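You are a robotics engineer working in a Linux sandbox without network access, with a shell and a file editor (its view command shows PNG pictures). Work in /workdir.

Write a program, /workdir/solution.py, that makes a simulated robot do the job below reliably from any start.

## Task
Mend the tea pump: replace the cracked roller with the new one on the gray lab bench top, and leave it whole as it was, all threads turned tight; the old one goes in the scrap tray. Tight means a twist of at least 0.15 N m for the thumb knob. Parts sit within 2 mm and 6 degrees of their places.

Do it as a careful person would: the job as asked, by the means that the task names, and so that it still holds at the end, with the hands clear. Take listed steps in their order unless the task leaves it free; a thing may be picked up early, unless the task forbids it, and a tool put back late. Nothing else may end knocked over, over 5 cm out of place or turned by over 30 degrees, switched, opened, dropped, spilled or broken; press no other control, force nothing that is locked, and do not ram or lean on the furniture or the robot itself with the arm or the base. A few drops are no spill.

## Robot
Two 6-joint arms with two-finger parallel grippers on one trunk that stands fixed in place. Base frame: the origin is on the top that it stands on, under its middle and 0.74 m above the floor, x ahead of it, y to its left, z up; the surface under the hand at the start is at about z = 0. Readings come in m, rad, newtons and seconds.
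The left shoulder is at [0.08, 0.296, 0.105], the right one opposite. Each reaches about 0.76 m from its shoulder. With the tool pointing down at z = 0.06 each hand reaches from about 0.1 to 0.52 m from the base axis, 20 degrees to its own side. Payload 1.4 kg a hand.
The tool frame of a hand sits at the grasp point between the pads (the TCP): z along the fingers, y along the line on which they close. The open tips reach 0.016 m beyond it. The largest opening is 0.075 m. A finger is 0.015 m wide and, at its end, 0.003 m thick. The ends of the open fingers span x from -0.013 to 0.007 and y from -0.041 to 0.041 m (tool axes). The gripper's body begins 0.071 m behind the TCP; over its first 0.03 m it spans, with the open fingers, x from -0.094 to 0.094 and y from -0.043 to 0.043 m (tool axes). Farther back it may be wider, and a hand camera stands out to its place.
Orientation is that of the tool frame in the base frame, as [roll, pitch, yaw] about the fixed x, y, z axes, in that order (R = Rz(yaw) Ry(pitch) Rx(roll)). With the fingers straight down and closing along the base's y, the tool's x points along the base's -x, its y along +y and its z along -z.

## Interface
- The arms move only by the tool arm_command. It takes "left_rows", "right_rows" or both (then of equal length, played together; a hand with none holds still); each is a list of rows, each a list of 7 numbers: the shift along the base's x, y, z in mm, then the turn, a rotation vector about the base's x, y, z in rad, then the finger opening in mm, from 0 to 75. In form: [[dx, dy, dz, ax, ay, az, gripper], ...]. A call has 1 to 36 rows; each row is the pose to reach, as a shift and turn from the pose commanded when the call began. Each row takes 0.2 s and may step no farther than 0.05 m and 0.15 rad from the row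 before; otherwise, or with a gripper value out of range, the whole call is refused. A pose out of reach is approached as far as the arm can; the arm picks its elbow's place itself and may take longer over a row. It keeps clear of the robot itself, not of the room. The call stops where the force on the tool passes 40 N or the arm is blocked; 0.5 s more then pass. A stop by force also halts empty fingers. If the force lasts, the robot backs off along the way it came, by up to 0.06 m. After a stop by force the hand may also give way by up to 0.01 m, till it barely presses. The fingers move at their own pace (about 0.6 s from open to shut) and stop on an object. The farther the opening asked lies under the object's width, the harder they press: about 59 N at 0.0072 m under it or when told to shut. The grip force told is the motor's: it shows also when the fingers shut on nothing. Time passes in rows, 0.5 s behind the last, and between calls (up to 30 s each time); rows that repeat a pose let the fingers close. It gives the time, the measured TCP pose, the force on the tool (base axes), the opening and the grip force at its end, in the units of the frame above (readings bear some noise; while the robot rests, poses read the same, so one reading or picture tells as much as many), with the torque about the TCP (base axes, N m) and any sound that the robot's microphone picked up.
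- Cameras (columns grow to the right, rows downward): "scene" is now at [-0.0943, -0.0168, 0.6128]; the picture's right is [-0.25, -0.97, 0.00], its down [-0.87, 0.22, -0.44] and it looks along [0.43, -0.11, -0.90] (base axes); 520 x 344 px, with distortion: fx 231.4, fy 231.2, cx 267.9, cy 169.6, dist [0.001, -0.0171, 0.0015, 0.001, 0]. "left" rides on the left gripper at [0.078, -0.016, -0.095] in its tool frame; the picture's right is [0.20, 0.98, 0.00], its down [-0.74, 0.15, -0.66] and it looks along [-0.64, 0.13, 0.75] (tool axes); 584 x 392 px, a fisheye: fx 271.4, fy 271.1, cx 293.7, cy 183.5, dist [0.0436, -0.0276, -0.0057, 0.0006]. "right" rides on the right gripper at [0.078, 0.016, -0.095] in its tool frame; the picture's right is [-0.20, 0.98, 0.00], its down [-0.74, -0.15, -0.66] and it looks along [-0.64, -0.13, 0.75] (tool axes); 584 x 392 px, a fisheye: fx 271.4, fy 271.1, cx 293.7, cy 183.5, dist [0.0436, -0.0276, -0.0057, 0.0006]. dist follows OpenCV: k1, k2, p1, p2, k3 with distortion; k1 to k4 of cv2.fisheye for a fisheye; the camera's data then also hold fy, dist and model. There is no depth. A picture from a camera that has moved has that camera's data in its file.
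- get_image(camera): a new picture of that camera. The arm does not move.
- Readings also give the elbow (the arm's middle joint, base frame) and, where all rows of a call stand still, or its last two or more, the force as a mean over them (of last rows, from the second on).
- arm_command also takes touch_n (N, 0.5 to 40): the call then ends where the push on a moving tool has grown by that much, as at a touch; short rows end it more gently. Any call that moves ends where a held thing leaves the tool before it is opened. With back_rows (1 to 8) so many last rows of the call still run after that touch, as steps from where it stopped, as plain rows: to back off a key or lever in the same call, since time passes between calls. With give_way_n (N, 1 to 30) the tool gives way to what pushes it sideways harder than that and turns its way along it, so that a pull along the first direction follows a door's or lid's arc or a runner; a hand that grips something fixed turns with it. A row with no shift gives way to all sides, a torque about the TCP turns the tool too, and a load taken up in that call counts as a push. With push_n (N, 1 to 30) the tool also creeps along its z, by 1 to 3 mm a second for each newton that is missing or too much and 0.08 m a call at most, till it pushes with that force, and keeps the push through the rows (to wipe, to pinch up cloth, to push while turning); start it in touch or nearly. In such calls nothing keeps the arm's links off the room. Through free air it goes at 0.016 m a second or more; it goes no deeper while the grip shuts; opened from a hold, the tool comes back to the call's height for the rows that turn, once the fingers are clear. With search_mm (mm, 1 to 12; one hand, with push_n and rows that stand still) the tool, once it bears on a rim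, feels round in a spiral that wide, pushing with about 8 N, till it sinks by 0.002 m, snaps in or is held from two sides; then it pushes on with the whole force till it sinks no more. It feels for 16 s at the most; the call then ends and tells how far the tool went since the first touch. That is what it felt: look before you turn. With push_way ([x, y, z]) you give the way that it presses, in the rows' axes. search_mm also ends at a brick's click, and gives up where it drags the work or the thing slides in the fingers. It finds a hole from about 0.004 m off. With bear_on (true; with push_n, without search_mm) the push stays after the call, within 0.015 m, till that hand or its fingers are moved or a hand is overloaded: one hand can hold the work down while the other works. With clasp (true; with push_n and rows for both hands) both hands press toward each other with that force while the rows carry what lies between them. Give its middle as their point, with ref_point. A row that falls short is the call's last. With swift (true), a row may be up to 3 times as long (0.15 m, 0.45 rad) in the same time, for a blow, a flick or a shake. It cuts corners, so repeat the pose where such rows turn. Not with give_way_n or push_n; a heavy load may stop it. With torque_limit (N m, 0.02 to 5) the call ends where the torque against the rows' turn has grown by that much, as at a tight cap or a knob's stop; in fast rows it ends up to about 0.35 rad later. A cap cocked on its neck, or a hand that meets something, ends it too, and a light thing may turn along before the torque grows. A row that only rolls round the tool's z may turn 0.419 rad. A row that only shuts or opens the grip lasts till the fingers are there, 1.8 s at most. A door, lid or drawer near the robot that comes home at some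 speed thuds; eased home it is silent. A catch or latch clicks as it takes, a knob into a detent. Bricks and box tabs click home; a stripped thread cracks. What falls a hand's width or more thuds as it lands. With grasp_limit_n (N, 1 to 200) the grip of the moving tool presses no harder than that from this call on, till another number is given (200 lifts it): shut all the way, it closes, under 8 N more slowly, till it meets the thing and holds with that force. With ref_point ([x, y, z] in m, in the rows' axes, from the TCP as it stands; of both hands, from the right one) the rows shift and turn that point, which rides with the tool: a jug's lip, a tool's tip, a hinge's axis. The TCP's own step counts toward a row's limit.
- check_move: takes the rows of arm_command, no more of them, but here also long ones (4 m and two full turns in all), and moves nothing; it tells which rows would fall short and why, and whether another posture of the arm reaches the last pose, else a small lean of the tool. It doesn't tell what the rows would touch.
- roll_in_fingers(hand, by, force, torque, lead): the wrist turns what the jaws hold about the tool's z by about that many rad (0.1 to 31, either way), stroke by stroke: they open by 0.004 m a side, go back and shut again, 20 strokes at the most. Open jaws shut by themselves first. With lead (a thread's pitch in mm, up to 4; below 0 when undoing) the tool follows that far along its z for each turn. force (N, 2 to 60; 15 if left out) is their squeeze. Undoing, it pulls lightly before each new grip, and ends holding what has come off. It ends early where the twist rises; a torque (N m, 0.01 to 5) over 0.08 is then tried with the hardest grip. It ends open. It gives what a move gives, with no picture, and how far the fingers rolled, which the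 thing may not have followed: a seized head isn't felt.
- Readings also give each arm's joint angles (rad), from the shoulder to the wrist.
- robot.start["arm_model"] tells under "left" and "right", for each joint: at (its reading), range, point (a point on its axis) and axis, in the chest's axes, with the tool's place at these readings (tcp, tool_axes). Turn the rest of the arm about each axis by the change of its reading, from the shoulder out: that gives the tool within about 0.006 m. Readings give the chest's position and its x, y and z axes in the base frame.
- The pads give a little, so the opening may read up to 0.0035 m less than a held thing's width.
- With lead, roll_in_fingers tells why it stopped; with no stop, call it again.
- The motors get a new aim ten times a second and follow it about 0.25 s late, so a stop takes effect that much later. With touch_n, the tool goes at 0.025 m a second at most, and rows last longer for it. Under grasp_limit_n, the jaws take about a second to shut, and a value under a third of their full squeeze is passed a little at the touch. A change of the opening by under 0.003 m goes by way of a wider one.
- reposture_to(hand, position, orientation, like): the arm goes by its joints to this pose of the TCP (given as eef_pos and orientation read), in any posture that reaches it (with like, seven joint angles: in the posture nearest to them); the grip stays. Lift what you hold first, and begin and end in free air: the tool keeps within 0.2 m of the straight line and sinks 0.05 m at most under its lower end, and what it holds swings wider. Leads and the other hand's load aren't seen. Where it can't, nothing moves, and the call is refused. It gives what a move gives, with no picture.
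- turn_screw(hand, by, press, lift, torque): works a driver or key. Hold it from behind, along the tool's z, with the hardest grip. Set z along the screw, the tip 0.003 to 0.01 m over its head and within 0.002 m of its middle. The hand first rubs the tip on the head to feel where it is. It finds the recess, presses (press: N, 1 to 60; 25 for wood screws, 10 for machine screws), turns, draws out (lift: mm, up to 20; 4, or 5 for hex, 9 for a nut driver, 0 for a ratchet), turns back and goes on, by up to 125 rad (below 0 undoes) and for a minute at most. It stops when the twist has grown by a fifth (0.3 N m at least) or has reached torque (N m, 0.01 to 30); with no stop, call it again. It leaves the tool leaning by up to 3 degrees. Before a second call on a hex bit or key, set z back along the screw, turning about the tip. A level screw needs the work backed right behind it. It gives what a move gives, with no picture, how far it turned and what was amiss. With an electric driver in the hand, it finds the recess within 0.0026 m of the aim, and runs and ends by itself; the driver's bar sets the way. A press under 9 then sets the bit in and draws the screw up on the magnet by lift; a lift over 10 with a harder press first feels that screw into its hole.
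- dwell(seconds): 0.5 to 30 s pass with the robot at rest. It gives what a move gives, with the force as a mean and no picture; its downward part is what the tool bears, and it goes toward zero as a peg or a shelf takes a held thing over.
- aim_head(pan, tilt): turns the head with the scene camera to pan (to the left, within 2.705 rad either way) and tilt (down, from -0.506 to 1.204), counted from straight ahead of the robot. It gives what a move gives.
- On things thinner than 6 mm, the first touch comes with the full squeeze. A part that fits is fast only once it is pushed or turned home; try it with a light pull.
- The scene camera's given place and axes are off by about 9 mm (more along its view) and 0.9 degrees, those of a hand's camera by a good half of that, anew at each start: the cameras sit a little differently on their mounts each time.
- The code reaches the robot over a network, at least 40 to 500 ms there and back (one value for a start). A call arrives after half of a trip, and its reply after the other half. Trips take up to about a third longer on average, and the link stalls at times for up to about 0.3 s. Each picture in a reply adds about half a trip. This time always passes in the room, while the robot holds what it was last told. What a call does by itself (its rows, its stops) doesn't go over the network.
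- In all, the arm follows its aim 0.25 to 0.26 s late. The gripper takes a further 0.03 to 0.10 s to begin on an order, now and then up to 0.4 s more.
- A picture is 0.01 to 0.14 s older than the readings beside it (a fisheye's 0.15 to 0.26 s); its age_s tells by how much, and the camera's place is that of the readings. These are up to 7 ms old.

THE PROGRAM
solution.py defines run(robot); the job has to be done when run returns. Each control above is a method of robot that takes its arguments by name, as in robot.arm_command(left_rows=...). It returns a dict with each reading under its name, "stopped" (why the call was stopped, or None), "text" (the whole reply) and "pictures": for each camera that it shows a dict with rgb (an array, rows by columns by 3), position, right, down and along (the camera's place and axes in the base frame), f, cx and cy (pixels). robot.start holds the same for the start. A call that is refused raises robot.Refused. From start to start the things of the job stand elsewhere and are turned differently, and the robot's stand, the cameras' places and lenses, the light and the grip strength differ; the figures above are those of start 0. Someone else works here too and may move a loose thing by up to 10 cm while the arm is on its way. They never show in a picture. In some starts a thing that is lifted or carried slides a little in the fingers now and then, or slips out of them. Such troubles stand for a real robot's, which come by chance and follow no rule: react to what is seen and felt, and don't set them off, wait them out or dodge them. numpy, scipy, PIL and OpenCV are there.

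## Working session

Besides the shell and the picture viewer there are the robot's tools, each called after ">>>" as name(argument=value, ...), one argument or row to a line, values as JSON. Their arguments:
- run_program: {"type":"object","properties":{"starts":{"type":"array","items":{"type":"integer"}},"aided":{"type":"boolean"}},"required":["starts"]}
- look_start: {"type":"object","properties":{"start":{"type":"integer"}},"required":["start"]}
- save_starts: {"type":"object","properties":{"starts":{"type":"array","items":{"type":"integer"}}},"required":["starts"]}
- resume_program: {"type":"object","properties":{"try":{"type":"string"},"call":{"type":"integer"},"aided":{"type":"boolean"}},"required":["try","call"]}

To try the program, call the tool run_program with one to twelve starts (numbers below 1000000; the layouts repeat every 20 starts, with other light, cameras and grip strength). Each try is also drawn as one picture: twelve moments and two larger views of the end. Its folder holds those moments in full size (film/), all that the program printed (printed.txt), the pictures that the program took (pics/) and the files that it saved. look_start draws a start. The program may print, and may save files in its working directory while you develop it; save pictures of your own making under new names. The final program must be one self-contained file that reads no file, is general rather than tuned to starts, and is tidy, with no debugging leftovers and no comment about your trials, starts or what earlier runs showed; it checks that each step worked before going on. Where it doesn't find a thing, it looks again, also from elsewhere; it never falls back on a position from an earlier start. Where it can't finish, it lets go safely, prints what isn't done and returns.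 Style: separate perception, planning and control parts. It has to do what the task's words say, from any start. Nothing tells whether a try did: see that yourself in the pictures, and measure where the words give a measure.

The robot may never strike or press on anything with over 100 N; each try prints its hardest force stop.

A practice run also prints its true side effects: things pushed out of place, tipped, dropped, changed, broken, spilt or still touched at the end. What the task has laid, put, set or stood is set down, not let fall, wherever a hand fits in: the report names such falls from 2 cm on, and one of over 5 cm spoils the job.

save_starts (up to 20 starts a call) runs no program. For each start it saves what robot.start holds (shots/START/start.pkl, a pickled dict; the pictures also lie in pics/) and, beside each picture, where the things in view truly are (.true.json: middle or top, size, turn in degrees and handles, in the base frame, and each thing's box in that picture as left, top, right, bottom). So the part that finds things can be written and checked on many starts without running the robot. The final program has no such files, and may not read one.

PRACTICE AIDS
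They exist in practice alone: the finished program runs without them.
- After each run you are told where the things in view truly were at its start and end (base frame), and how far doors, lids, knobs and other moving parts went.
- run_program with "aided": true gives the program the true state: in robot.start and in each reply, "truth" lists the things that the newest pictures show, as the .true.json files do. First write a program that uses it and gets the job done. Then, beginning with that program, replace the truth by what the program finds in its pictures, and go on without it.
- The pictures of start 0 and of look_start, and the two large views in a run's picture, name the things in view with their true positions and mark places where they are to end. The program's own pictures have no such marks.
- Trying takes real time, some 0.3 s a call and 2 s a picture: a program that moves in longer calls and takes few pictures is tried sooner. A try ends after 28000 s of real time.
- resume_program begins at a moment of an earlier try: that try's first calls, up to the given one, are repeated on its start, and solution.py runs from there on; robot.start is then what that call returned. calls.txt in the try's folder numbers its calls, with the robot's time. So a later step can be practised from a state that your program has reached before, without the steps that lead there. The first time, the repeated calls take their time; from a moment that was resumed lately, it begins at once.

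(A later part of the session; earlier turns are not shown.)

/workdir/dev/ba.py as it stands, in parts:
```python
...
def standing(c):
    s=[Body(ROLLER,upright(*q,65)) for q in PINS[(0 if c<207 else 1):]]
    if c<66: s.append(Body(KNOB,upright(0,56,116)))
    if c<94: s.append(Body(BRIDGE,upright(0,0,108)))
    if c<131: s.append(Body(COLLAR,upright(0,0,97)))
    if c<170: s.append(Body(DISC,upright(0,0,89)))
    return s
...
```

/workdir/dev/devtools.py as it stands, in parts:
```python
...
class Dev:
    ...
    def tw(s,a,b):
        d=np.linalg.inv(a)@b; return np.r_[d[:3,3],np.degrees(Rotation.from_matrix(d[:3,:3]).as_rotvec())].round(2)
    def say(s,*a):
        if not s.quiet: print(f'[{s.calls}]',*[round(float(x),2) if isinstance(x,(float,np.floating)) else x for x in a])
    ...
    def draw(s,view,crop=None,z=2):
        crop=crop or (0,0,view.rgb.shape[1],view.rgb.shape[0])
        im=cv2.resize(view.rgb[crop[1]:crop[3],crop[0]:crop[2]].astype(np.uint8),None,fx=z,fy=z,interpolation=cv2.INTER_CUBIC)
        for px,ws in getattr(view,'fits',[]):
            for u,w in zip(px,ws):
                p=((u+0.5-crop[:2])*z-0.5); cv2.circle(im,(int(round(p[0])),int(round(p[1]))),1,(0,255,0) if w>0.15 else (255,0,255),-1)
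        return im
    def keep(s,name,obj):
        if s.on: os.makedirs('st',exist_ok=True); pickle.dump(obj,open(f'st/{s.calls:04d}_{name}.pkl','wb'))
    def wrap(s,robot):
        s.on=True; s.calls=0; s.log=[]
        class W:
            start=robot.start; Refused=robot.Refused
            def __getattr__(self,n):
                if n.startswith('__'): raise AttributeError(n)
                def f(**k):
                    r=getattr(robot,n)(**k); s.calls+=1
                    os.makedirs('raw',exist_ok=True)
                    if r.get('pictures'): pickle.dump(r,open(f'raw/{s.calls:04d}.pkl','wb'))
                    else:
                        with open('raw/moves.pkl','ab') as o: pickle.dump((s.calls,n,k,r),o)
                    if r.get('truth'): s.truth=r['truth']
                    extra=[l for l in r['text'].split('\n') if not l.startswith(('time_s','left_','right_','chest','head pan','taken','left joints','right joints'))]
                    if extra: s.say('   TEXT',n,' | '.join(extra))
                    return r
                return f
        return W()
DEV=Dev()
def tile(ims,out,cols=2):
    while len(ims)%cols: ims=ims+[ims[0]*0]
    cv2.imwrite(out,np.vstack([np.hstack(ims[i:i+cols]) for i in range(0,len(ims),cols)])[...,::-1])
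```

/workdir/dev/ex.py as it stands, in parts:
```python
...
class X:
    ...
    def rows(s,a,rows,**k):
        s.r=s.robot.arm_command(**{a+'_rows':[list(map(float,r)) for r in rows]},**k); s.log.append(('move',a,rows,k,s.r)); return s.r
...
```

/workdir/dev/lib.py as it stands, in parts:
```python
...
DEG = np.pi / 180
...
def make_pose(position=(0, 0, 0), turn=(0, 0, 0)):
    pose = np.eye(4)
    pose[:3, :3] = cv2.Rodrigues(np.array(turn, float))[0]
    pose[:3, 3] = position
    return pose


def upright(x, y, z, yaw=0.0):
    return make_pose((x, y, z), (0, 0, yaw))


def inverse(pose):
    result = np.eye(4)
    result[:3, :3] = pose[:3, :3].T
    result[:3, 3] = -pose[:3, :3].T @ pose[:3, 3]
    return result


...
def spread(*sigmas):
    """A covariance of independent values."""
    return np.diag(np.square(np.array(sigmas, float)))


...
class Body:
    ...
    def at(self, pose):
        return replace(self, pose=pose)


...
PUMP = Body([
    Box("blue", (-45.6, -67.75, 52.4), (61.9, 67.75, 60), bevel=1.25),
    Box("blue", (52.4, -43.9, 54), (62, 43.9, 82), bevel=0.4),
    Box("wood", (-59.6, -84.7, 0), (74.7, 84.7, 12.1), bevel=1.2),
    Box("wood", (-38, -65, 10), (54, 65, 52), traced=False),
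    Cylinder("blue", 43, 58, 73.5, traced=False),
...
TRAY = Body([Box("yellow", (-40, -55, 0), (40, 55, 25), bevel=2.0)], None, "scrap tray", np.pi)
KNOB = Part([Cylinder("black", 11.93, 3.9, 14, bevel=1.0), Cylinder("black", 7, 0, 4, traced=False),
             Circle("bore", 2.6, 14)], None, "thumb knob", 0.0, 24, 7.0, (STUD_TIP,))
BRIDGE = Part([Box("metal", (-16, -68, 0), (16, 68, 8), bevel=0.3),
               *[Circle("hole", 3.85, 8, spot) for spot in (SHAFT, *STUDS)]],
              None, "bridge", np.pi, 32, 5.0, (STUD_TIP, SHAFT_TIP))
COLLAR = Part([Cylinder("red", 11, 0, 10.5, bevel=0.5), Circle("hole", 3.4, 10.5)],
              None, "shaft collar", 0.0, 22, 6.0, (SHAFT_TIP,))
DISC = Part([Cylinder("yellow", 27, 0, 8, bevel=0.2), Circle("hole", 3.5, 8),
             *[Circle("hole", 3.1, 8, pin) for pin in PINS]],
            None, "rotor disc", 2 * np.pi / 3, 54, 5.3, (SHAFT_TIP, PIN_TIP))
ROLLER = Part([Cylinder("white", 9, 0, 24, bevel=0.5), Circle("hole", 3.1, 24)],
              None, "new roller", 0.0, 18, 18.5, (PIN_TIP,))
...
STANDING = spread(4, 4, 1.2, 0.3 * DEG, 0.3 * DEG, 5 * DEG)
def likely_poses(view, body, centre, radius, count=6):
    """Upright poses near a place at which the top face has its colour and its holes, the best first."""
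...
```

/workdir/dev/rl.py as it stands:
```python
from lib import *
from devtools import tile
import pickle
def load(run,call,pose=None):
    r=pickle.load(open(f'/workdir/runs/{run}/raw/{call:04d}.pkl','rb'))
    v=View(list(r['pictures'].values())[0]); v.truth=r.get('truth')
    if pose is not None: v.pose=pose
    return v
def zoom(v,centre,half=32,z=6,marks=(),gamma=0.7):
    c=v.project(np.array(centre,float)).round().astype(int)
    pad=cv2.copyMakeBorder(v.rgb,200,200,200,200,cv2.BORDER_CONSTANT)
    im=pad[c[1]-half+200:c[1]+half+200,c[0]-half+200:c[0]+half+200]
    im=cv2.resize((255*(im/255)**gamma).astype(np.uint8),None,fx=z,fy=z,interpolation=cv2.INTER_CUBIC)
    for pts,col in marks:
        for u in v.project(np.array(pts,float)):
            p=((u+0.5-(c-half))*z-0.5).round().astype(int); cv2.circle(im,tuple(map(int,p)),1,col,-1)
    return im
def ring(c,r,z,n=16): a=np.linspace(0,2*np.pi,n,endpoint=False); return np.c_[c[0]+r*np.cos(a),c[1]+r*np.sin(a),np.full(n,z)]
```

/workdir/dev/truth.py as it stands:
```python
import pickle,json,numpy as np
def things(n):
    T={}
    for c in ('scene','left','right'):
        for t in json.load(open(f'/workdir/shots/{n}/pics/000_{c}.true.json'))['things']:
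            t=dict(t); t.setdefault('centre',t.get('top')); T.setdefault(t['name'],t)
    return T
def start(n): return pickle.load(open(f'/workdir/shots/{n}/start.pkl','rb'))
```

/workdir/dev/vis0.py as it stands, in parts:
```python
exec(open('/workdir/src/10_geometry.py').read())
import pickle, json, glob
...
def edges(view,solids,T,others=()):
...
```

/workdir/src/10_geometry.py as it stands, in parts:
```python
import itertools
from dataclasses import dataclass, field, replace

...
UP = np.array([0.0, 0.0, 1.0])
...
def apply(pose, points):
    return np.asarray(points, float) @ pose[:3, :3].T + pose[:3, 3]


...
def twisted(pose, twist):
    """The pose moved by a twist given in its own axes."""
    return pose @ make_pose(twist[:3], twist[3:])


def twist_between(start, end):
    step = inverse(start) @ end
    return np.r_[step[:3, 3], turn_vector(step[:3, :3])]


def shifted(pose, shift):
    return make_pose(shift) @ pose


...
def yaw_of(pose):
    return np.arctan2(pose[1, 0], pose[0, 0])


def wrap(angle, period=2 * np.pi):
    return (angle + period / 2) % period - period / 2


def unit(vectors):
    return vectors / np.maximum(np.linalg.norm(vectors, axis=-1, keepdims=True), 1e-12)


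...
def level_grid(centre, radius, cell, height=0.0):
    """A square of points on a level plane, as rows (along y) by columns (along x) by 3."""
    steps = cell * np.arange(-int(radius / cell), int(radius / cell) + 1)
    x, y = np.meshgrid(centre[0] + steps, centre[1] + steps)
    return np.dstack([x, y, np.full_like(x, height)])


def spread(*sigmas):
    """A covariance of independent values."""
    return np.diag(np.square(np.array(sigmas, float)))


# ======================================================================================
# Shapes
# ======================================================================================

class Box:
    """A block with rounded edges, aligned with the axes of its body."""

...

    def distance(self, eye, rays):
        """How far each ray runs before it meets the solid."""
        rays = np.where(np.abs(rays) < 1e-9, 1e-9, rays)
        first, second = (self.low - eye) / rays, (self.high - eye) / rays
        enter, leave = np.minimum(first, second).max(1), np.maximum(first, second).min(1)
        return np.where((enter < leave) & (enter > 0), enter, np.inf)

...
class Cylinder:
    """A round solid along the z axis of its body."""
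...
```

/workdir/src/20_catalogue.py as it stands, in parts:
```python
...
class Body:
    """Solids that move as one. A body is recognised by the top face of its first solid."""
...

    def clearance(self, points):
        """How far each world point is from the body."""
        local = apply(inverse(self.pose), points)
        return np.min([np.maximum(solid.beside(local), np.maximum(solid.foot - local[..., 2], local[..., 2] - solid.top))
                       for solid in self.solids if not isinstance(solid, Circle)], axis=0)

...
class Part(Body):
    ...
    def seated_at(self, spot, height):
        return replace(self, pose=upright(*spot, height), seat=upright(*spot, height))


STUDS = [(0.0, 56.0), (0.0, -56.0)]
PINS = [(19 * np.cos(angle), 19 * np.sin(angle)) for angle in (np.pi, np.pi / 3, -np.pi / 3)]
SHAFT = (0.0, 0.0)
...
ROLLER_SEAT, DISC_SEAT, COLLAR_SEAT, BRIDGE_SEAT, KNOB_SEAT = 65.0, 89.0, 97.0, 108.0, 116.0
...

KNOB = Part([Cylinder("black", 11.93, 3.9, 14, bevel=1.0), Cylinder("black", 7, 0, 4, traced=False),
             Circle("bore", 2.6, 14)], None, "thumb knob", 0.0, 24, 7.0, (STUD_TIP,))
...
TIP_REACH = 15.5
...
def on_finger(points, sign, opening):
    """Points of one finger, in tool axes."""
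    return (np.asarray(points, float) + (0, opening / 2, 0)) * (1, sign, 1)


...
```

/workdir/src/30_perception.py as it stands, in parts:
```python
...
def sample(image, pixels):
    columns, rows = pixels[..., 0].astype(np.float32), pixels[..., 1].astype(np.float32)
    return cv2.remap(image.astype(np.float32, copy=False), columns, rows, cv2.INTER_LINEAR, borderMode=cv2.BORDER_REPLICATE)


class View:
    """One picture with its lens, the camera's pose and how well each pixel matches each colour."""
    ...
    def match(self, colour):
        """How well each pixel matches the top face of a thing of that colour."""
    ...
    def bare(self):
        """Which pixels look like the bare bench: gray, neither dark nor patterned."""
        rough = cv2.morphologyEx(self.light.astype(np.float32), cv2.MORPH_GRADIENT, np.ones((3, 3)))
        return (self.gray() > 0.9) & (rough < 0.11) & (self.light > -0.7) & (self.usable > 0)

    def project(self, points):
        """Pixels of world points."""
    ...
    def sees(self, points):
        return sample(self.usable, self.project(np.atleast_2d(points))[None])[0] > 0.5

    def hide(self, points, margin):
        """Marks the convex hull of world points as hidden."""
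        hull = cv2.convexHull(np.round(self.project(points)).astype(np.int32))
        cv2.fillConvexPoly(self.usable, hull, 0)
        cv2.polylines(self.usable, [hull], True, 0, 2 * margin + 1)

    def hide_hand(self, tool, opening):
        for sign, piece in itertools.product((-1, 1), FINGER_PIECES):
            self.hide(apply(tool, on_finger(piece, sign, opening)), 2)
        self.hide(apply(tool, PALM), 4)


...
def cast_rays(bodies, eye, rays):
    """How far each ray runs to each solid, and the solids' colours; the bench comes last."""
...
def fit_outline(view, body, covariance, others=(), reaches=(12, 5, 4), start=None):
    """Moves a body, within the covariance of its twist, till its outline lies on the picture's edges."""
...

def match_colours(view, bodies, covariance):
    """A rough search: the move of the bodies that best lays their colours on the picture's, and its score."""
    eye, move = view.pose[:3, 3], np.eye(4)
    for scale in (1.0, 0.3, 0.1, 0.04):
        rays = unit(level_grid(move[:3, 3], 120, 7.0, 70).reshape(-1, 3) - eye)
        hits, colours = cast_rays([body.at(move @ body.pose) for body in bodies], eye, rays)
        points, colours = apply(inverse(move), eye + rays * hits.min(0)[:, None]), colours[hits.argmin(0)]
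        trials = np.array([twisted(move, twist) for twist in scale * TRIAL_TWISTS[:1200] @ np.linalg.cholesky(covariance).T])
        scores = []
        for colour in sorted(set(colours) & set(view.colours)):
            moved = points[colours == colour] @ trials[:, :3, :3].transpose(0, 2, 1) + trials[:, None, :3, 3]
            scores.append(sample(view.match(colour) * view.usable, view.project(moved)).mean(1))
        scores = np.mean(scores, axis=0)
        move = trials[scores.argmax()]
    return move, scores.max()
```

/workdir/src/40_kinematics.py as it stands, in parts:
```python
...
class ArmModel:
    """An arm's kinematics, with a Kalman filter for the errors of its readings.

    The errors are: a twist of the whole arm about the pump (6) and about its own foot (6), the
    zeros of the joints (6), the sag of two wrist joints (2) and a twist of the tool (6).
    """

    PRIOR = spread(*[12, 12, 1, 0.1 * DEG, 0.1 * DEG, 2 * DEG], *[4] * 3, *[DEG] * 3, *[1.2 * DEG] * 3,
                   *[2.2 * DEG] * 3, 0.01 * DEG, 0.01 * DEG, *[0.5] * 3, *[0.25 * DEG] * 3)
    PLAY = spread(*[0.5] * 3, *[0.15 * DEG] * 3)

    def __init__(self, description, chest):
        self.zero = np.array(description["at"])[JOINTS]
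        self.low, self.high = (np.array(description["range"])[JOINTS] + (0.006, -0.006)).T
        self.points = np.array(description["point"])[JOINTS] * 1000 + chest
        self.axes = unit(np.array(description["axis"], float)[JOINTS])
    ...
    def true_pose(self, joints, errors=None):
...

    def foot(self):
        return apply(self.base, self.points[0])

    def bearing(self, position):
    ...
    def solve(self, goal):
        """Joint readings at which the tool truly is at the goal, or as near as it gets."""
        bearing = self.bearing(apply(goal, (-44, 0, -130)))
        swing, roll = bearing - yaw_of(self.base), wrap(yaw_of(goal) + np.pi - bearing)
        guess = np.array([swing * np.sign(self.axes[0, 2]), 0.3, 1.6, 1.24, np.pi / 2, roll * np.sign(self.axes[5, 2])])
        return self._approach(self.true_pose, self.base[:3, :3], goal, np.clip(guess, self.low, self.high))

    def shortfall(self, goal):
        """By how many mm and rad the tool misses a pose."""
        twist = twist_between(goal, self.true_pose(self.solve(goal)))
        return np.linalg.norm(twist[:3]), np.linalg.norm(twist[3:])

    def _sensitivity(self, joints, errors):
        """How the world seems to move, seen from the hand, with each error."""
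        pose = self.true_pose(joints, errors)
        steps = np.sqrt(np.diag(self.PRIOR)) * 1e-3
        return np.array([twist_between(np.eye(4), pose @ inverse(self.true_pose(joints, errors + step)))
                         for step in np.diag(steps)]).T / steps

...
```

```bash
cd /workdir/dev; cat > fp.py <<'E'
from ba import *
import rl,time
D={l[0]:l for l in L}; ims=[]
TR={'knob':(KNOB,(-112,-39),0,9),'knob2':(KNOB,(-112,11),0,72),'bridge':(BRIDGE,(-183,-28),-1,103),'collar':(COLLAR,(-112,61),0,140),'disc':(DISC,(-123,130),73,179),'roller':(ROLLER,(-7,128),0,0),'tray':(TRAY,(-65,-146),-118,0)}
for c in (10,12,73,104,106,141,143,180,182,189,219,230):
    _,tag,pose,tool,op,_=D[c]; v=rl.load('007_start0',c,pose); v.hide_hand(tool,op)
    f=fit_outline(v,PUMP,spread(3,3,3,DEG,DEG,DEG),standing(c),(12,5,4)); v.pose=inverse(f.pose)@v.pose; print(c,tag,f.matched,f.traced)
    for n,(b,xy,yaw,c0) in TR.items():
        if c<c0 or not v.sees((*xy,10))[0]: continue
        t=time.time(); cand=likely_poses(v,b,(xy[0]+20,xy[1]-10,0),150,3); out=[]
        for p,s in zip(cand,DEV.scores):
            f=fit_outline(v,b.at(p),STANDING,[PUMP,*standing(c)],(9,4,3))
            out.append(f'{DEV.tw(upright(*xy,0),f.pose)[[0,1,2,5]].round(1)} s{s:.2f} {f.matched}/{f.traced}')
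        print('   ',n,' | '.join(out),round(time.time()-t,1))
    if c in(12,106,182,219): ims.append(DEV.draw(v,z=1.3))
tile(ims,'../v/a.png',2)
E
python3 fp.py
```

```text
Traceback (most recent call last):
  File "/workdir/dev/fp.py", line 7, in <module>
    f=fit_outline(v,PUMP,spread(3,3,3,DEG,DEG,DEG),standing(c),(12,5,4)); v.pose=inverse(f.pose)@v.pose; print(c,tag,f.matched,f.traced)
  File "/workdir/dev/lib.py", line 539, in fit_outline
    edges = trace(view, body.at(result.pose), others)
  File "/workdir/dev/lib.py", line 487, in trace
    hits, colours = cast_rays((body, *others), view.pose[:3, 3], rays @ body.pose[:3, :3].T)
                    ~~~~~~~~~^^^^^^^^^^^^^^^^^^^^^^^^^^^^^^^^^^^^^^^^^^^^^^^^^^^^^^^^^^^^^^^
  File "/workdir/dev/lib.py", line 472, in cast_rays
    hits += [solid.distance(apply(into, eye), rays @ into[:3, :3].T) for solid in body.solids]
                                                                                  ^^^^^^^^^^^
TypeError: 'Part' object is not iterable
```

View /workdir/v/a.png

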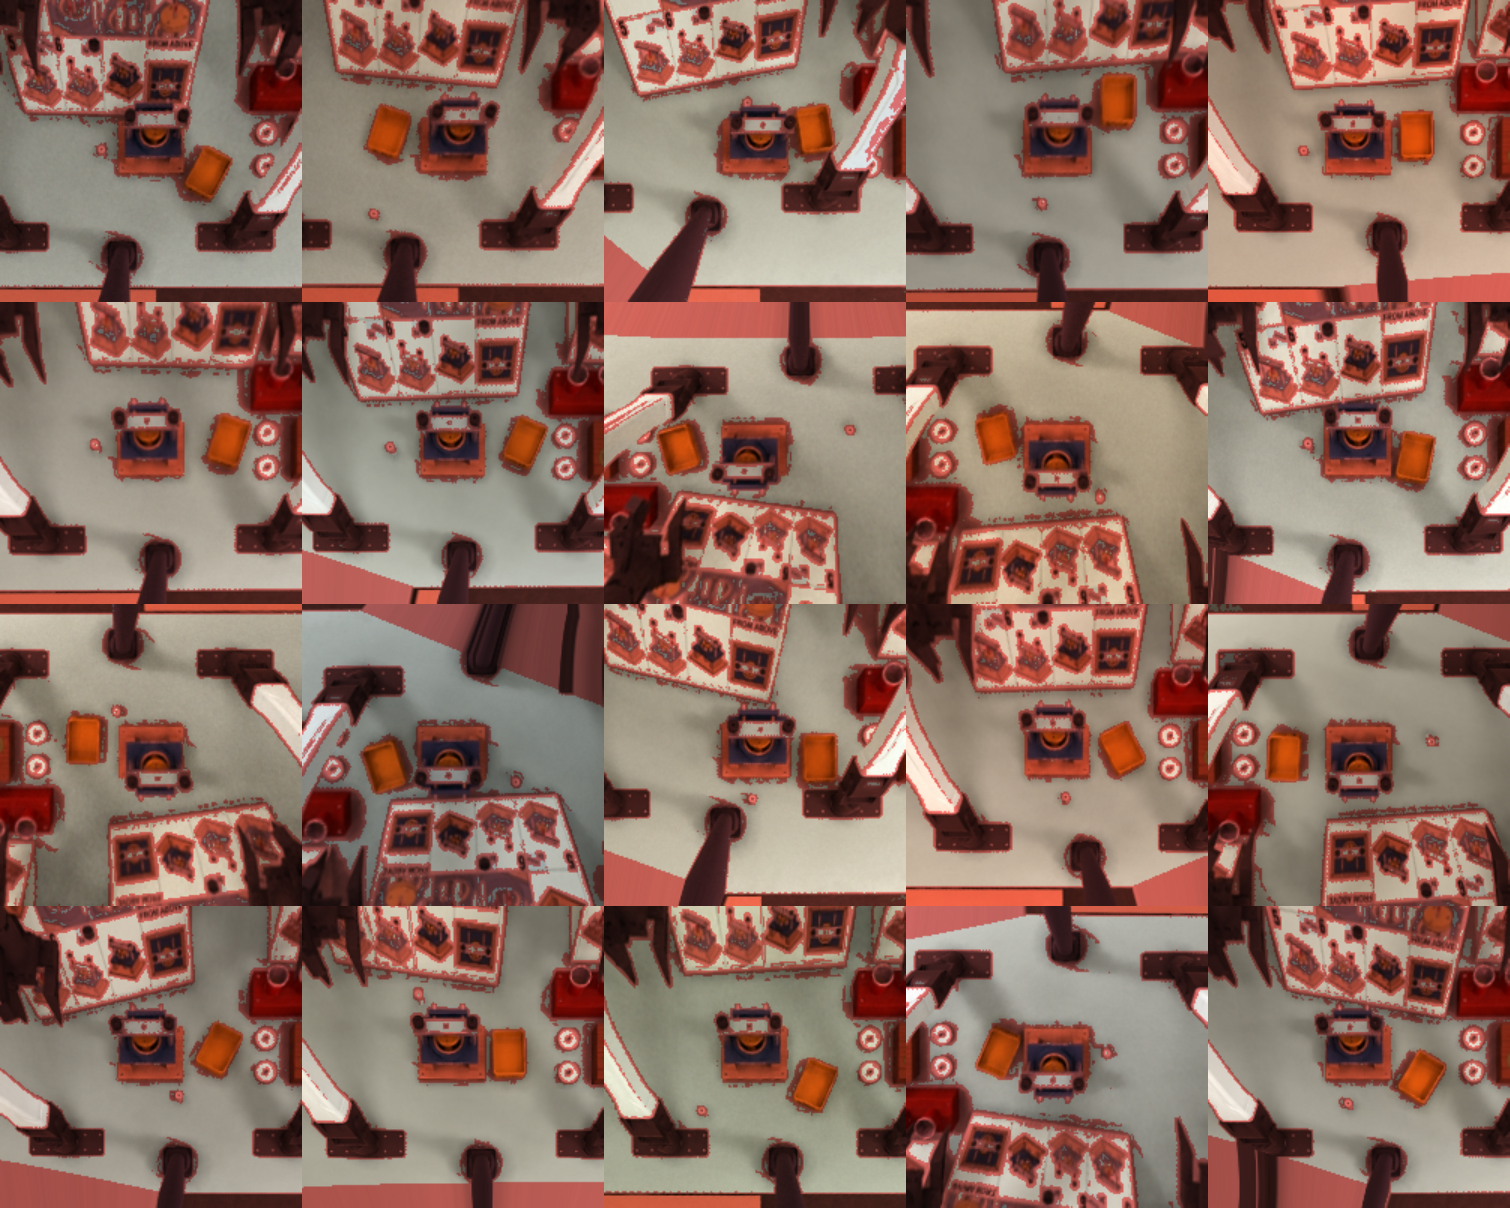

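```bash
cd /workdir/dev; sed -i -E 's/Body\((ROLLER|KNOB|BRIDGE|COLLAR|DISC),/\1.at(/' ba.py; python3 fp.py | sed 's/  */ /g'
```

```text
10 thumb knob parked 135 161
 knob [ 0.8 -0.2 -1.2 0. ] s0.79 67/68 | [35.2 -1.4 -0.3 -0. ] s0.51 8/56 | [ 61.8 -60. -0.2 0. ] s0.46 8/68 0.1
12 thumb knob high 157 206
 knob [-0.3 -0.7 -0.5 0. ] s0.91 68/68 | [150. 62. 0. 0.] s0.56 0/0 | [ 50.3 -46.2 0.1 0. ] s0.31 8/68 0.1
 roller [-0.4 -1.5 -0.1 -0. ] s1.39 21/28 | [126. -32. 0. 0.] s0.88 0/0 | [ 56. -118. 0. 0.] s0.75 0/0 0.1
73 k parked 126 161
 knob [ 0.1 -0.5 -1.3 -0. ] s1.00 65/68 | [ 0.3 49.9 -1.2 -0. ] s0.97 68/68 | [106. 76. 0. 0.] s0.44 0/0 0.1
 knob2 [ 0.1 -50.5 -1.3 -0. ] s1.00 65/68 | [ 0.3 -0.1 -1.2 -0. ] s0.97 68/68 | [106. 26. 0. 0.] s0.44 0/0 0.1
104 bearing bridge parked 112 186
 knob [-1.4 -5. 0.3 -0. ] s0.68 19/68 | [ 5. 38.1 0.4 0. ] s0.51 5/53 | [ 30.7 -36.1 0.1 0. ] s0.44 18/68 0.1
 bridge [ 2.4 -0.5 -2.5 -0.4] s0.76 121/140 | [ 71. 25.8 -0.2 116.6] s0.29 30/95 0.5
106 bearing bridge high 208 241
 knob [-0.4 49.6 -0.3 -0. ] s0.93 63/63 | [-0.6 -0.9 -0.3 0. ] s0.84 68/68 | [ 66. -54.2 0.2 -0. ] s0.51 5/59 0.1
 knob2 [-0.4 -0.4 -0.3 -0. ] s0.93 63/63 | [ -0.6 -50.9 -0.3 0. ] s0.84 68/68 | [ 66. -104.2 0.2 -0. ] s0.51 5/59 0.1
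 bridge [-0.8 0.1 -1.5 -0.7] s0.85 123/133 0.5
141 shaft collar parked 120 153
 knob2 [ 0.2 0.4 -0.9 -0. ] s1.00 65/68 | [86. 83.6 0.3 -0. ] s0.60 7/49 | [98.6 94.7 -0.2 -0. ] s0.58 10/56 0.1
 collar [-0.2 0.4 -1. 0. ] s1.70 58/65 | [-69.5 -33.7 0.2 -0. ] s0.70 12/65 | [ 1.2 -49.6 0. 0. ] s0.70 5/65 0.1
 roller [ -10. -112. 0. 0.] s0.90 0/0 | [ 52.7 -19.2 0.6 -0. ] s0.74 13/31 | [ 7.5 -15.3 0. -0. ] s0.71 24/60 0.1
143 shaft collar high 149 188
 knob2 [-0. 0.2 -0.5 0.1] s1.00 64/68 | [146. -30. 0. 0.] s0.58 0/0 | [104. 95.3 0.1 -0. ] s0.45 3/47 0.1
 collar [-0.6 0.1 -0.5 -0. ] s1.70 65/65 | [ 0.8 -50.8 -0. 0. ] s0.70 8/65 | [-70.8 -33.2 0.1 -0. ] s0.70 12/65 0.1
180 rotor disc parked 81 85
 collar [-0.8 -0.2 -0. 0. ] s1.60 45/47 | [-16.2 50.8 -0. 0. ] s0.70 5/65 | [120.3 76. -0. 0. ] s0.70 10/65 0.1
 disc [ 0.2 1.2 -1.1 72.9] s1.70 137/147 | [ -3.5 -18. 0. 19.1] s0.29 17/147 | [ 5.1 19. -0. -2.9] s0.27 14/147 0.4
 roller [-0.3 0.6 0. 0. ] s1.49 58/71 | [ 66.8 -48.3 -1.9 -0. ] s0.77 15/36 | [-47.5 -55.1 0.4 0. ] s0.76 26/57 0.1
182 rotor disc high 117 123
 disc [ 0.9 0.1 -1.9 71.9] s1.69 112/147 | [ 1.1 11.5 -0.3 -3.8] s0.30 16/147 | [19.7 2. 0.1 7. ] s0.28 19/147 0.4
 roller [-0.7 -0.2 -0.1 -0. ] s1.52 63/71 | [-43.8 -53.3 0.2 0. ] s0.74 12/43 | [-111.6 -7.1 -0.1 -0. ] s0.70 13/71 0.1
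189 s roller 183 188
 knob2 [ 0.2 0.1 -0.1 -0. ] s0.95 68/68 | [110. 28. 0. 0.] s0.73 0/0 | [142. 8. 0. 0.] s0.71 0/0 0.0
 collar [-0.4 0.1 -0.4 0. ] s1.70 63/65 | [-68.5 -33.7 0. 0. ] s0.70 12/65 | [ 9.5 72.6 -0. 0. ] s0.70 6/65 0.1
 disc [-0.1 1.5 -0.9 71.8] s1.68 135/147 | [ 106. -108. 0. 51.] s0.40 0/0 | [122. -80. 0. 24.] s0.38 0/0 0.3
 roller [-0.1 1.4 -0. 0. ] s1.50 49/60 | [ 28. -132. 0. 0.] s1.38 0/0 | [ 32. -82. 0. 0.] s1.36 0/0 0.1
219 cracked roller high 235 241
 knob [-0.8 50. 0. -0. ] s0.95 68/68 | [-0.9 -0.6 0.1 -0. ] s0.88 50/50 | [ 73.5 -64. -0.2 0. ] s0.46 10/68 0.1
 knob2 [-0.8 0. 0. -0. ] s0.95 68/68 | [ -0.9 -50.6 0.1 -0. ] s0.88 50/50 | [134. 48. 0. 0.] s0.52 0/0 0.1
 bridge [-1.3 0.1 0.2 -0.3] s0.50 65/86 | [ -1.8 -55.2 -0.3 179.9] s0.50 56/131 | [ -4. -30.3 -0.1 -2.8] s0.48 35/106 0.5
 collar [-1.2 0.1 -0.3 0. ] s1.61 62/65 | [ -2.6 -46.4 -0. 0. ] s0.70 8/65 | [ -2.5 -97.7 0. 0. ] s0.70 6/46 0.1
 disc [-1.1 1.2 -0.2 73.4] s1.44 82/86 | [ 9.6 -7.6 1.2 57. ] s0.48 18/111 | [ 8.7 7.6 -1.1 9.1] s0.29 22/105 0.4
 roller [-108.6 -64.9 0.3 -0. ] s0.84 25/71 | [-129.3 12.4 -0.1 0. ] s0.84 4/37 | [80. 6. 0. 0.] s0.75 0/0 0.1
 tray [-0.6 0.4 0.5 61.7] s0.95 113/128 | [-16.8 9.2 0.1 61.7] s0.59 54/123 | [16.2 -8.5 0. 61.7] s0.58 56/128 0.2
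230 s pin 154 168
 tray [-1.3 -1.5 -3.7 61.7] s0.90 113/128 | [-18.1 12.3 0.2 61. ] s0.54 26/128 | [18. -7.6 0.2 61.4] s0.52 26/118 0.2
```

```bash
cd /workdir/dev; cat >> rl.py <<'E'
def moves(run):
    out={}
    with open(f'/workdir/runs/{run}/raw/moves.pkl','rb') as f:
        while True:
            try: c,n,k,r=pickle.load(f); out[c]=(n,k,r)
            except EOFError: return out
def rd(r,side): return make_pose(np.array(r[side+'_eef_pos'])*1000,Rotation.from_euler('xyz',r[side+'_orientation']).as_rotvec())
E
python3 - <<'E'
from rl import *
from truth import *
import os
M=moves('007_start0'); st=start(0); mount=inverse(rd(st,'right'))@View(st['pictures']['right']).pose
last=None
for c in list(range(118,137))+list(range(155,176))+list(range(194,205)):
    if c in M:
        n,k,r=M[c]; p=rd(r,'right'); rows=np.array(k['right_rows'])
        print(c,'t',r['time_s'],'rows',len(rows),'cmd',rows[-1,:3],'got',None if last is None else p[:3,3]-last[:3,3]); last=p
    else:
        r=pickle.load(open(f'../runs/007_start0/raw/{c:04d}.pkl','rb')); p=View(r['pictures']['right']).pose@inverse(mount)
        print(c,'    pic drift',p[:3,3]-last[:3,3],r['pictures']['right'].get('age_s')); last=p
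E
```

```text
118 t 707.1 rows 11 cmd [-13.1   41.37  15.44] got None
119     pic drift [ 0.28  0.12 -0.08] 0.23
120 t 709.5 rows 6 cmd [  0.29   2.48 -40.17] got [  1.02   3.18 -38.12]
121     pic drift [ 0.13  0.15 -0.  ] 0.245
122 t 711.0 rows 2 cmd [-0.49 -0.52 -1.79] got [ 0.17 -0.45 -3.1 ]
123 t 712.2 rows 2 cmd [-0.79 -0.22  1.31] got [ 0.2  0.2 -0.2]
124 t 713.3 rows 2 cmd [-0.99 -0.42  1.51] got [-1.6 -0.5  0.5]
125 t 714.4 rows 2 cmd [0.61 0.08 1.01] got [ 0.1 -0.2  0. ]
126 t 715.9 rows 4 cmd [  0.26   0.31 -10.99] got [-0.5  0.3 -8.8]
127 t 717.0 rows 2 cmd [ 0.76  0.01 -2.19] got [ 0.6  0.  -2.1]
128     pic drift [-0.04  0.27  0.01] 0.254
129 t 719.6 rows 2 cmd [0. 0. 0.] got [-0.26 -0.57 -0.21]
130     pic drift [-0.03  0.1   0.02] 0.246
131 t 722.9 rows 10 cmd [ 1.2   0.09 32.17] got [ 1.83  0.6  33.38]
132     pic drift [ 0.14  0.12 -0.23] 0.235
133 t 727.7 rows 18 cmd [-116.28   55.9   -88.65] got [-115.44   56.38  -84.97]
134     pic drift [ 0.46  0.62 -0.13] 0.231
135 t 729.8 rows 5 cmd [ -1.69  -0.24 -35.22] got [ -2.16  -1.22 -37.57]
136     pic drift [0.29 0.61 0.22] 0.253
155 t 762.6 rows 11 cmd [-13.2   40.57  15.03] got [115.61 -58.71 141.98]
156     pic drift [ 0.18 -0.13 -0.05] 0.23
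157 t 765.1 rows 6 cmd [ -0.39   1.38 -49.05] got [ -0.48   2.33 -46.15]
158     pic drift [ 0.12  0.11 -0.05] 0.252
159 t 766.6 rows 2 cmd [ 0.1 -0.2 -2.7] got [-0.32 -0.41 -3.75]
160 t 767.9 rows 2 cmd [0.3 0.1 1.1] got [ 0.2  0.  -0.7]
161 t 769.0 rows 2 cmd [0.1 0.1 1.8] got [0.7 0.5 1.8]
162 t 770.1 rows 2 cmd [-0.6 -0.4  0. ] got [-0.4  0.  -0.8]
163 t 771.6 rows 4 cmd [ -0.44  -0.36 -11.2 ] got [ -0.7  -1.5 -11.4]
164 t 772.7 rows 2 cmd [0.26 1.14 0.2 ] got [ 0.1  0.6 -0.9]
165 t 773.8 rows 2 cmd [0.16 0.54 1.1 ] got [0.2 0.4 0.4]
166 t 775.0 rows 2 cmd [-0.04  0.14  0.7 ] got [-0.3  0.2  0.2]
167     pic drift [0.14 0.31 0.  ] 0.229
168 t 777.1 rows 2 cmd [0. 0. 0.] got [ 0.56 -0.51  1.6 ]
169     pic drift [0.17 0.4  0.1 ] 0.227
170 t 780.5 rows 11 cmd [ 0.77 -0.04 39.12] got [ 0.93 -0.6  39.9 ]
171     pic drift [-0.49  0.59  0.38] 0.239
172 t 785.3 rows 18 cmd [-125.93  126.1   -87.35] got [-126.11  126.71  -86.98]
173     pic drift [ 0.38  0.84 -0.39] 0.23
174 t 787.4 rows 5 cmd [  0.33  -0.33 -32.68] got [ -0.28  -0.34 -32.51]
175     pic drift [0.14 0.72 0.09] 0.248
194 t 819.8 rows 8 cmd [-30.8   40.31  16.48] got [ 107.96 -129.62  138.71]
195     pic drift [-0.2  -0.06 -0.04] 0.238
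196 t 822.4 rows 7 cmd [ -1.72   1.49 -58.94] got [ -2.2    2.76 -57.86]
197     pic drift [-0.08  0.15 -0.1 ] 0.233
198 t 824.0 rows 2 cmd [ 0.89 -0.79 -0.82] got [ 1.18 -0.65 -0.2 ]
199 t 825.1 rows 2 cmd [-0.21 -0.29 -0.52] got [-0.4 -0.4 -2. ]
200 t 826.2 rows 2 cmd [0.19 0.11 1.48] got [ 0.4 -0.5  1.1]
201 t 827.4 rows 2 cmd [-0.21  0.61  0.38] got [-0.3  0.2  0.9]
202 t 829.1 rows 5 cmd [ -0.14   0.49 -12.52] got [ 0.5  1.  -9.8]
203 t 830.2 rows 2 cmd [-0.64 -0.51 -2.72] got [-0.3 -0.9 -2.8]
204     pic drift [-0.09  0.16  0.16] 0.252
```

```bash
cd /workdir; python3 - <<'E'
p='src/10_geometry.py'; s=open(p).read()
s=s.replace('''    return np.diag(np.square(np.array(sigmas, float)))
''','''    return np.diag(np.square(np.array(sigmas, float)))


def carried(covariance, pose):
    """The covariance of a frame's twist, in the axes of a body that rides in it at this pose."""
    back = pose[:3, :3].T
    adjoint = np.block([[back, -back @ np.cross(np.eye(3), pose[:3, 3])], [np.zeros((3, 3)), back]])
    return adjoint @ covariance @ adjoint.T
''')
s=s.replace('''    def distance(self, eye, rays):
        """How far each ray''','''    def corners(self):
        return np.array(list(itertools.product(*zip(self.low, self.high))))

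    def distance(self, eye, rays):
        """How far each ray''')
s=s.replace('''    def distance(self, eye, rays):
        offset, flat''','''    def corners(self):
        return np.array([(*(self.centre + self.radius * heading(angle)[:2]), height)
                         for angle in np.arange(16) * np.pi / 8 for height in (self.foot, self.top)])

    def distance(self, eye, rays):
        offset, flat''')
s=s.replace('''def wrap(''','''def heading(yaw):
    return np.array([np.cos(yaw), np.sin(yaw), 0.0])


def wrap(''')
open(p,'w').write(s)

p='src/20_catalogue.py'; s=open(p).read()
s=s.replace('''    def clearance(self, points):''','''    def bulk(self):
        return [solid for solid in self.solids if not isinstance(solid, Circle)]

    def clearance(self, points):''').replace("for solid in self.solids if not isinstance(solid, Circle)], axis=0)","for solid in self.bulk()], axis=0)")
s=s.replace('''KNOB = Part(''','''MAST = Body([Cylinder("mast", 48, 0, 60), Cylinder("mast", 42, 60, 130), Cylinder("mast", 24, 130, 600)])
RESTING_HAND = Body([Box("hand", (-95, -45, -250), (100, 45, 16))])

KNOB = Part(''')
s+='''

def hand_skin(opening):
    """Points all over the fingers, the gripper's body and its camera, in tool axes."""
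    finger = []
    for depth in (*np.arange(TIP_REACH, -20, -3.0), *np.arange(-24, -70, -8.0)):
        back = -7 - 0.89 * (TIP_REACH - depth)
        thickness = np.interp(depth, (-70, -50.7, -12.4, TIP_REACH), (27, 23.5, 7.5, 2.8))
        finger += [(x, y, depth) for x in np.linspace(back, 6.2, 3 - int(back / 4)) for y in (0, thickness)]
    body = itertools.product(np.linspace(-94, 100, 16), np.linspace(-45, 45, 8), (-68, -100, -140))
    return np.vstack([on_finger(finger, -1, opening), on_finger(finger, 1, opening), list(body)])
'''
open(p,'w').write(s)

p='src/30_perception.py'; s=open(p).read()
s=s.replace('''    def hide_hand(self''','''    def without(self, bodies, margin=3):
        """The same view with these bodies masked out."""
        view = copy.copy(self)
        view.usable = self.usable.copy()
        for body in bodies:
            for solid in body.bulk():
                view.hide(apply(body.pose, solid.corners()), margin)
        return view

    def hide_hand(self''')
s=s.replace("for scale in (1.0, 0.3, 0.1, 0.04):","for scale in scales:").replace("def match_colours(view, bodies, covariance):","def match_colours(view, bodies, covariance, scales=(1.0, 0.35, 0.12)):")
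open(p,'w').write(s)
p='src/10_geometry.py'; s=open(p).read()
s=s.replace("import itertools\nfrom dataclasses import dataclass, field, replace","import copy\nimport itertools\nfrom dataclasses import dataclass, replace")
open(p,'w').write(s)

p='src/35_finding.py'; s=open(p).read()
s+='''

def confirm(view, body, others, covariance=STANDING):
    """The body's pose as this view shows it, if it is about where it is thought to be."""
    fit = fit_outline(view, body, covariance, others, (10, 4, 3))
    DEV.say('confirm', body.name, fit.matched, fit.traced, DEV.tw(np.eye(4), fit.pose), DEV.true(body))  #DEV
    return fit.pose if fit.matched >= 20 and fit.support > 0.6 else None


def find(view, body, centre, radius, others):
    """The pose of a body that stands within some way of a place, or None."""
    poses = likely_poses(view.without(others), body, centre, radius)
    return next((pose for pose in (confirm(view, body.at(guess), others) for guess in poses) if pose is not None), None)


def find_pump(view, bodies):
    """Places a view of the scene camera in the world. Gives the pose of the robot's base there, or None."""
    in_base = view.pose
    eye, along = in_base[:3, 3], in_base[:3, 2]
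    view.pose = shifted(in_base, along * eye[2] / along[2] - eye)
    for covariance in (spread(110, 130, 0.1, 1e-4, 1e-4, 15 * DEG), spread(12, 12, 0.1, 1e-4, 1e-4, 15 * DEG)):
        move, score = match_colours(view, bodies, covariance)
        view.pose = inverse(move) @ view.pose
    fit = fit_outline(view, PUMP, spread(3, 3, 0.1, 1e-4, 1e-4, 3 * DEG), bodies[1:], (4, 3))
    view.pose = inverse(fit.pose) @ view.pose
    DEV.say('pump', score, fit.support)  #DEV
    return view.pose @ inverse(in_base) if score > 0.7 else None


def brownness(view, roller, others):
    """How much of what is in sight of a roller's top is brown; None if too little is in sight."""
    points = apply(roller.pose, [6 * heading(angle) + roller.height * UP for angle in np.arange(24) * 15 * DEG])
    eye = view.pose[:3, 3]
    hits, _ = cast_rays(others, eye, unit(points - eye))
    points = points[view.sees(points) & (hits.min(0) > np.linalg.norm(points - eye, axis=1))]
    return sample(view.match("brown"), view.project(points)[None]).mean() if len(points) >= 8 else None


class Workplace:
    """What is known of the bench: where the things of the job are, and where else it is bare."""

    CELL, RADIUS = 4.0, 560.0

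    def __init__(self):
        self.knobs = [KNOB.seated_at(stud, KNOB_SEAT) for stud in STUDS]
        self.bridge = BRIDGE.seated_at(SHAFT, BRIDGE_SEAT)
        self.collar = COLLAR.seated_at(SHAFT, COLLAR_SEAT)
        self.disc = DISC.seated_at(SHAFT, DISC_SEAT)
        self.rollers = [ROLLER.seated_at(pin, ROLLER_SEAT) for pin in PINS]
        self.new_roller, self.tray = replace(ROLLER), replace(TRAY)
        self.cells = level_grid((0, 0), self.RADIUS, self.CELL)
        self.bare = np.zeros(self.cells.shape[:2], bool)
        self.known = np.zeros_like(self.bare)
        self.clutter = np.zeros(self.bare.shape)

    def bodies(self, *left_out):
        every = (PUMP, *self.knobs, self.bridge, self.collar, self.disc, *self.rollers, self.new_roller, self.tray)
        return [body for body in every if body.pose is not None and body not in left_out]

    def map_bench(self, view):
        """Adds the bare bench in a view. Unknown things are taken to rise steeply from their edges."""
        pixels = view.project(self.cells)
        brush = np.linalg.norm(level_grid((0, 0), 14, self.CELL), axis=2) < 14
        patches, _ = ndimage.label(ndimage.binary_opening(sample(view.bare(), pixels) > 0.5, brush))
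        self.bare |= patches == 1 + np.bincount(patches.ravel(), minlength=2)[1:].argmax()
        self.known |= sample(view.usable - view.without(self.bodies(), 5).usable, pixels) > 0.5
        self.clutter = 3.5 * self.CELL * ndimage.distance_transform_edt(~self.bare) * ~self.known

    def look_up(self, grid, points):
        indices = np.round((points[..., :2] + self.RADIUS) / self.CELL).astype(int).clip(0, len(grid) - 1)
        return grid[indices[..., 1], indices[..., 0]]

    def room(self, *left_out):
        """For each cell, the distance to the nearest thing on the bench."""
        room = self.CELL * ndimage.distance_transform_edt(self.bare)
        return np.min([room] + [body.clearance(self.cells + 4 * UP) for body in self.bodies(*left_out)], axis=0)
'''
open(p,'w').write(s)

p='src/40_kinematics.py'; s=open(p).read()
s=s.replace("PRIOR = spread(*[12, 12, 1,","PRIOR = spread(*[15, 12, 1,")
s=s.replace('''    def foot(self):
        return apply(self.base, self.points[0])
''','''    def trunk(self):
        """The pose of the robot's base, as far as this arm has learnt it."""
        return twisted(np.eye(4), self.errors[:6]) @ self.base

    def foot(self):
        return apply(self.trunk(), self.points[0])
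''')
a=s.index('    def shortfall'); b=s.index('    def _sensitivity')
s=s[:a]+'''    def leeway(self, goal):
        """How far the joints stay from their limits at a pose; negative if it is out of reach."""
        joints = self.solve(goal)
        miss = twist_between(goal, self.true_pose(joints))
        return np.minimum(joints - self.low, self.high - joints).min() - np.linalg.norm(miss * ([0.02] * 3 + [1] * 3))

'''+s[b:]
open(p,'w').write(s)

p='dev/devtools.py'; s=open(p).read()
s=s.replace('''    def keep(s''','''    def true(s,body):
        if not hasattr(s,'truth') or not hasattr(s,'P'): return ''
        n={'new roller':'roller','bridge':'bearing bridge'}.get(body.name,body.name)
        c=[((np.array(t['centre'])*1000-s.P).round(0),t['yaw'],t['tilt']) for t in s.truth if t['name']==n and 'centre' in t]
        if not c: return 'unseen'
        c=min(c,key=lambda e:np.linalg.norm(e[0]-body.pose[:3,3])); return f'TRUE {c[0]} {c[1]} {c[2]}'
    def keep(s''')
s=s.replace("s.on=True; s.calls=0; s.log=[]","""s.on=True; s.calls=0; s.log=[]
        for t in robot.start.get('truth') or []:
            if t['name']=='bearing bridge' and not hasattr(s,'P'): s.P=np.array(t['centre'])*[1000,1000,0]""")
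open(p,'w').write(s)
E
bash dev/build.sh; cd dev; python3 - <<'E'
from ba import *
import rl
from truth import *
ims=[]
for n in range(20):
    st=start(n); w=Workplace(); v=View(st['pictures']['scene']); b=find_pump(v,w.bodies()); T=things(n)
    print(n,b[:2,3]+np.array(T['bearing bridge']['centre'][:2])*1000,yaw_of(b)/DEG)
    if n in (0,2,7,11,12,16):
        w.tray.pose=likely_poses(v.without(w.bodies()),TRAY,(0,0,0),400)[0]; w.new_roller.pose=likely_poses(v.without(w.bodies(),0),ROLLER,(0,0,0),400)[0]; print(w.new_roller.pose[:2,3],DEV.scores)
        w.map_bench(v); im=sample(v.rgb,v.project(w.cells)); im[w.bare]*=[.7,1,.7]; im[...,2]=np.clip(im[...,2]*.3+w.clutter*1.5,0,255)
        ims.append(cv2.resize(im.astype(np.uint8).transpose(1,0,2)[::-1,::-1],(438,438)))
D={l[0]:l for l in L}
for c in (106,219,12):
    v=rl.load('007_start0',c,D[c][2]); o=(-285,75)
    ims.append(zoom(v,(*o,70),73,3,[(ring(o,r,z,24),col) for r,z,col in((48,0,(0,255,0)),(48,60,(255,0,0)),(42,130,(0,255,255)),(24,170,(255,255,0)))]))
tile(ims,'../v/a.png',3)
E
```

```text
[0] pump 0.84 0.93
0 [-3.63  8.05] 0.4639239011120628
[ -6. 128.] [np.float64(1.194197177886963), np.float64(0.8412798643112183), np.float64(0.8000698089599609), np.float64(0.7378987669944763), np.float64(0.7244908213615417), np.float64(0.698256254196167)]
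[0] pump 0.85 0.92
1 [-6.34 13.76] -1.255932184501236
[0] pump 0.87 0.84
2 [7.33 2.92] 0.13476506080263104
[114.  22.] [np.float64(1.320488452911377), np.float64(0.782349169254303), np.float64(0.7227516770362854), np.float64(0.6986141800880432), np.float64(0.6690876483917236), np.float64(0.6336318850517273)]
[0] pump 0.84 0.69
3 [-25.66  -9.39] -0.2997988917692193
[0] pump 0.68 0.91Traceback (most recent call last):
  File "<stdin>", line 7, in <module>
TypeError: 'NoneType' object is not subscriptable
```

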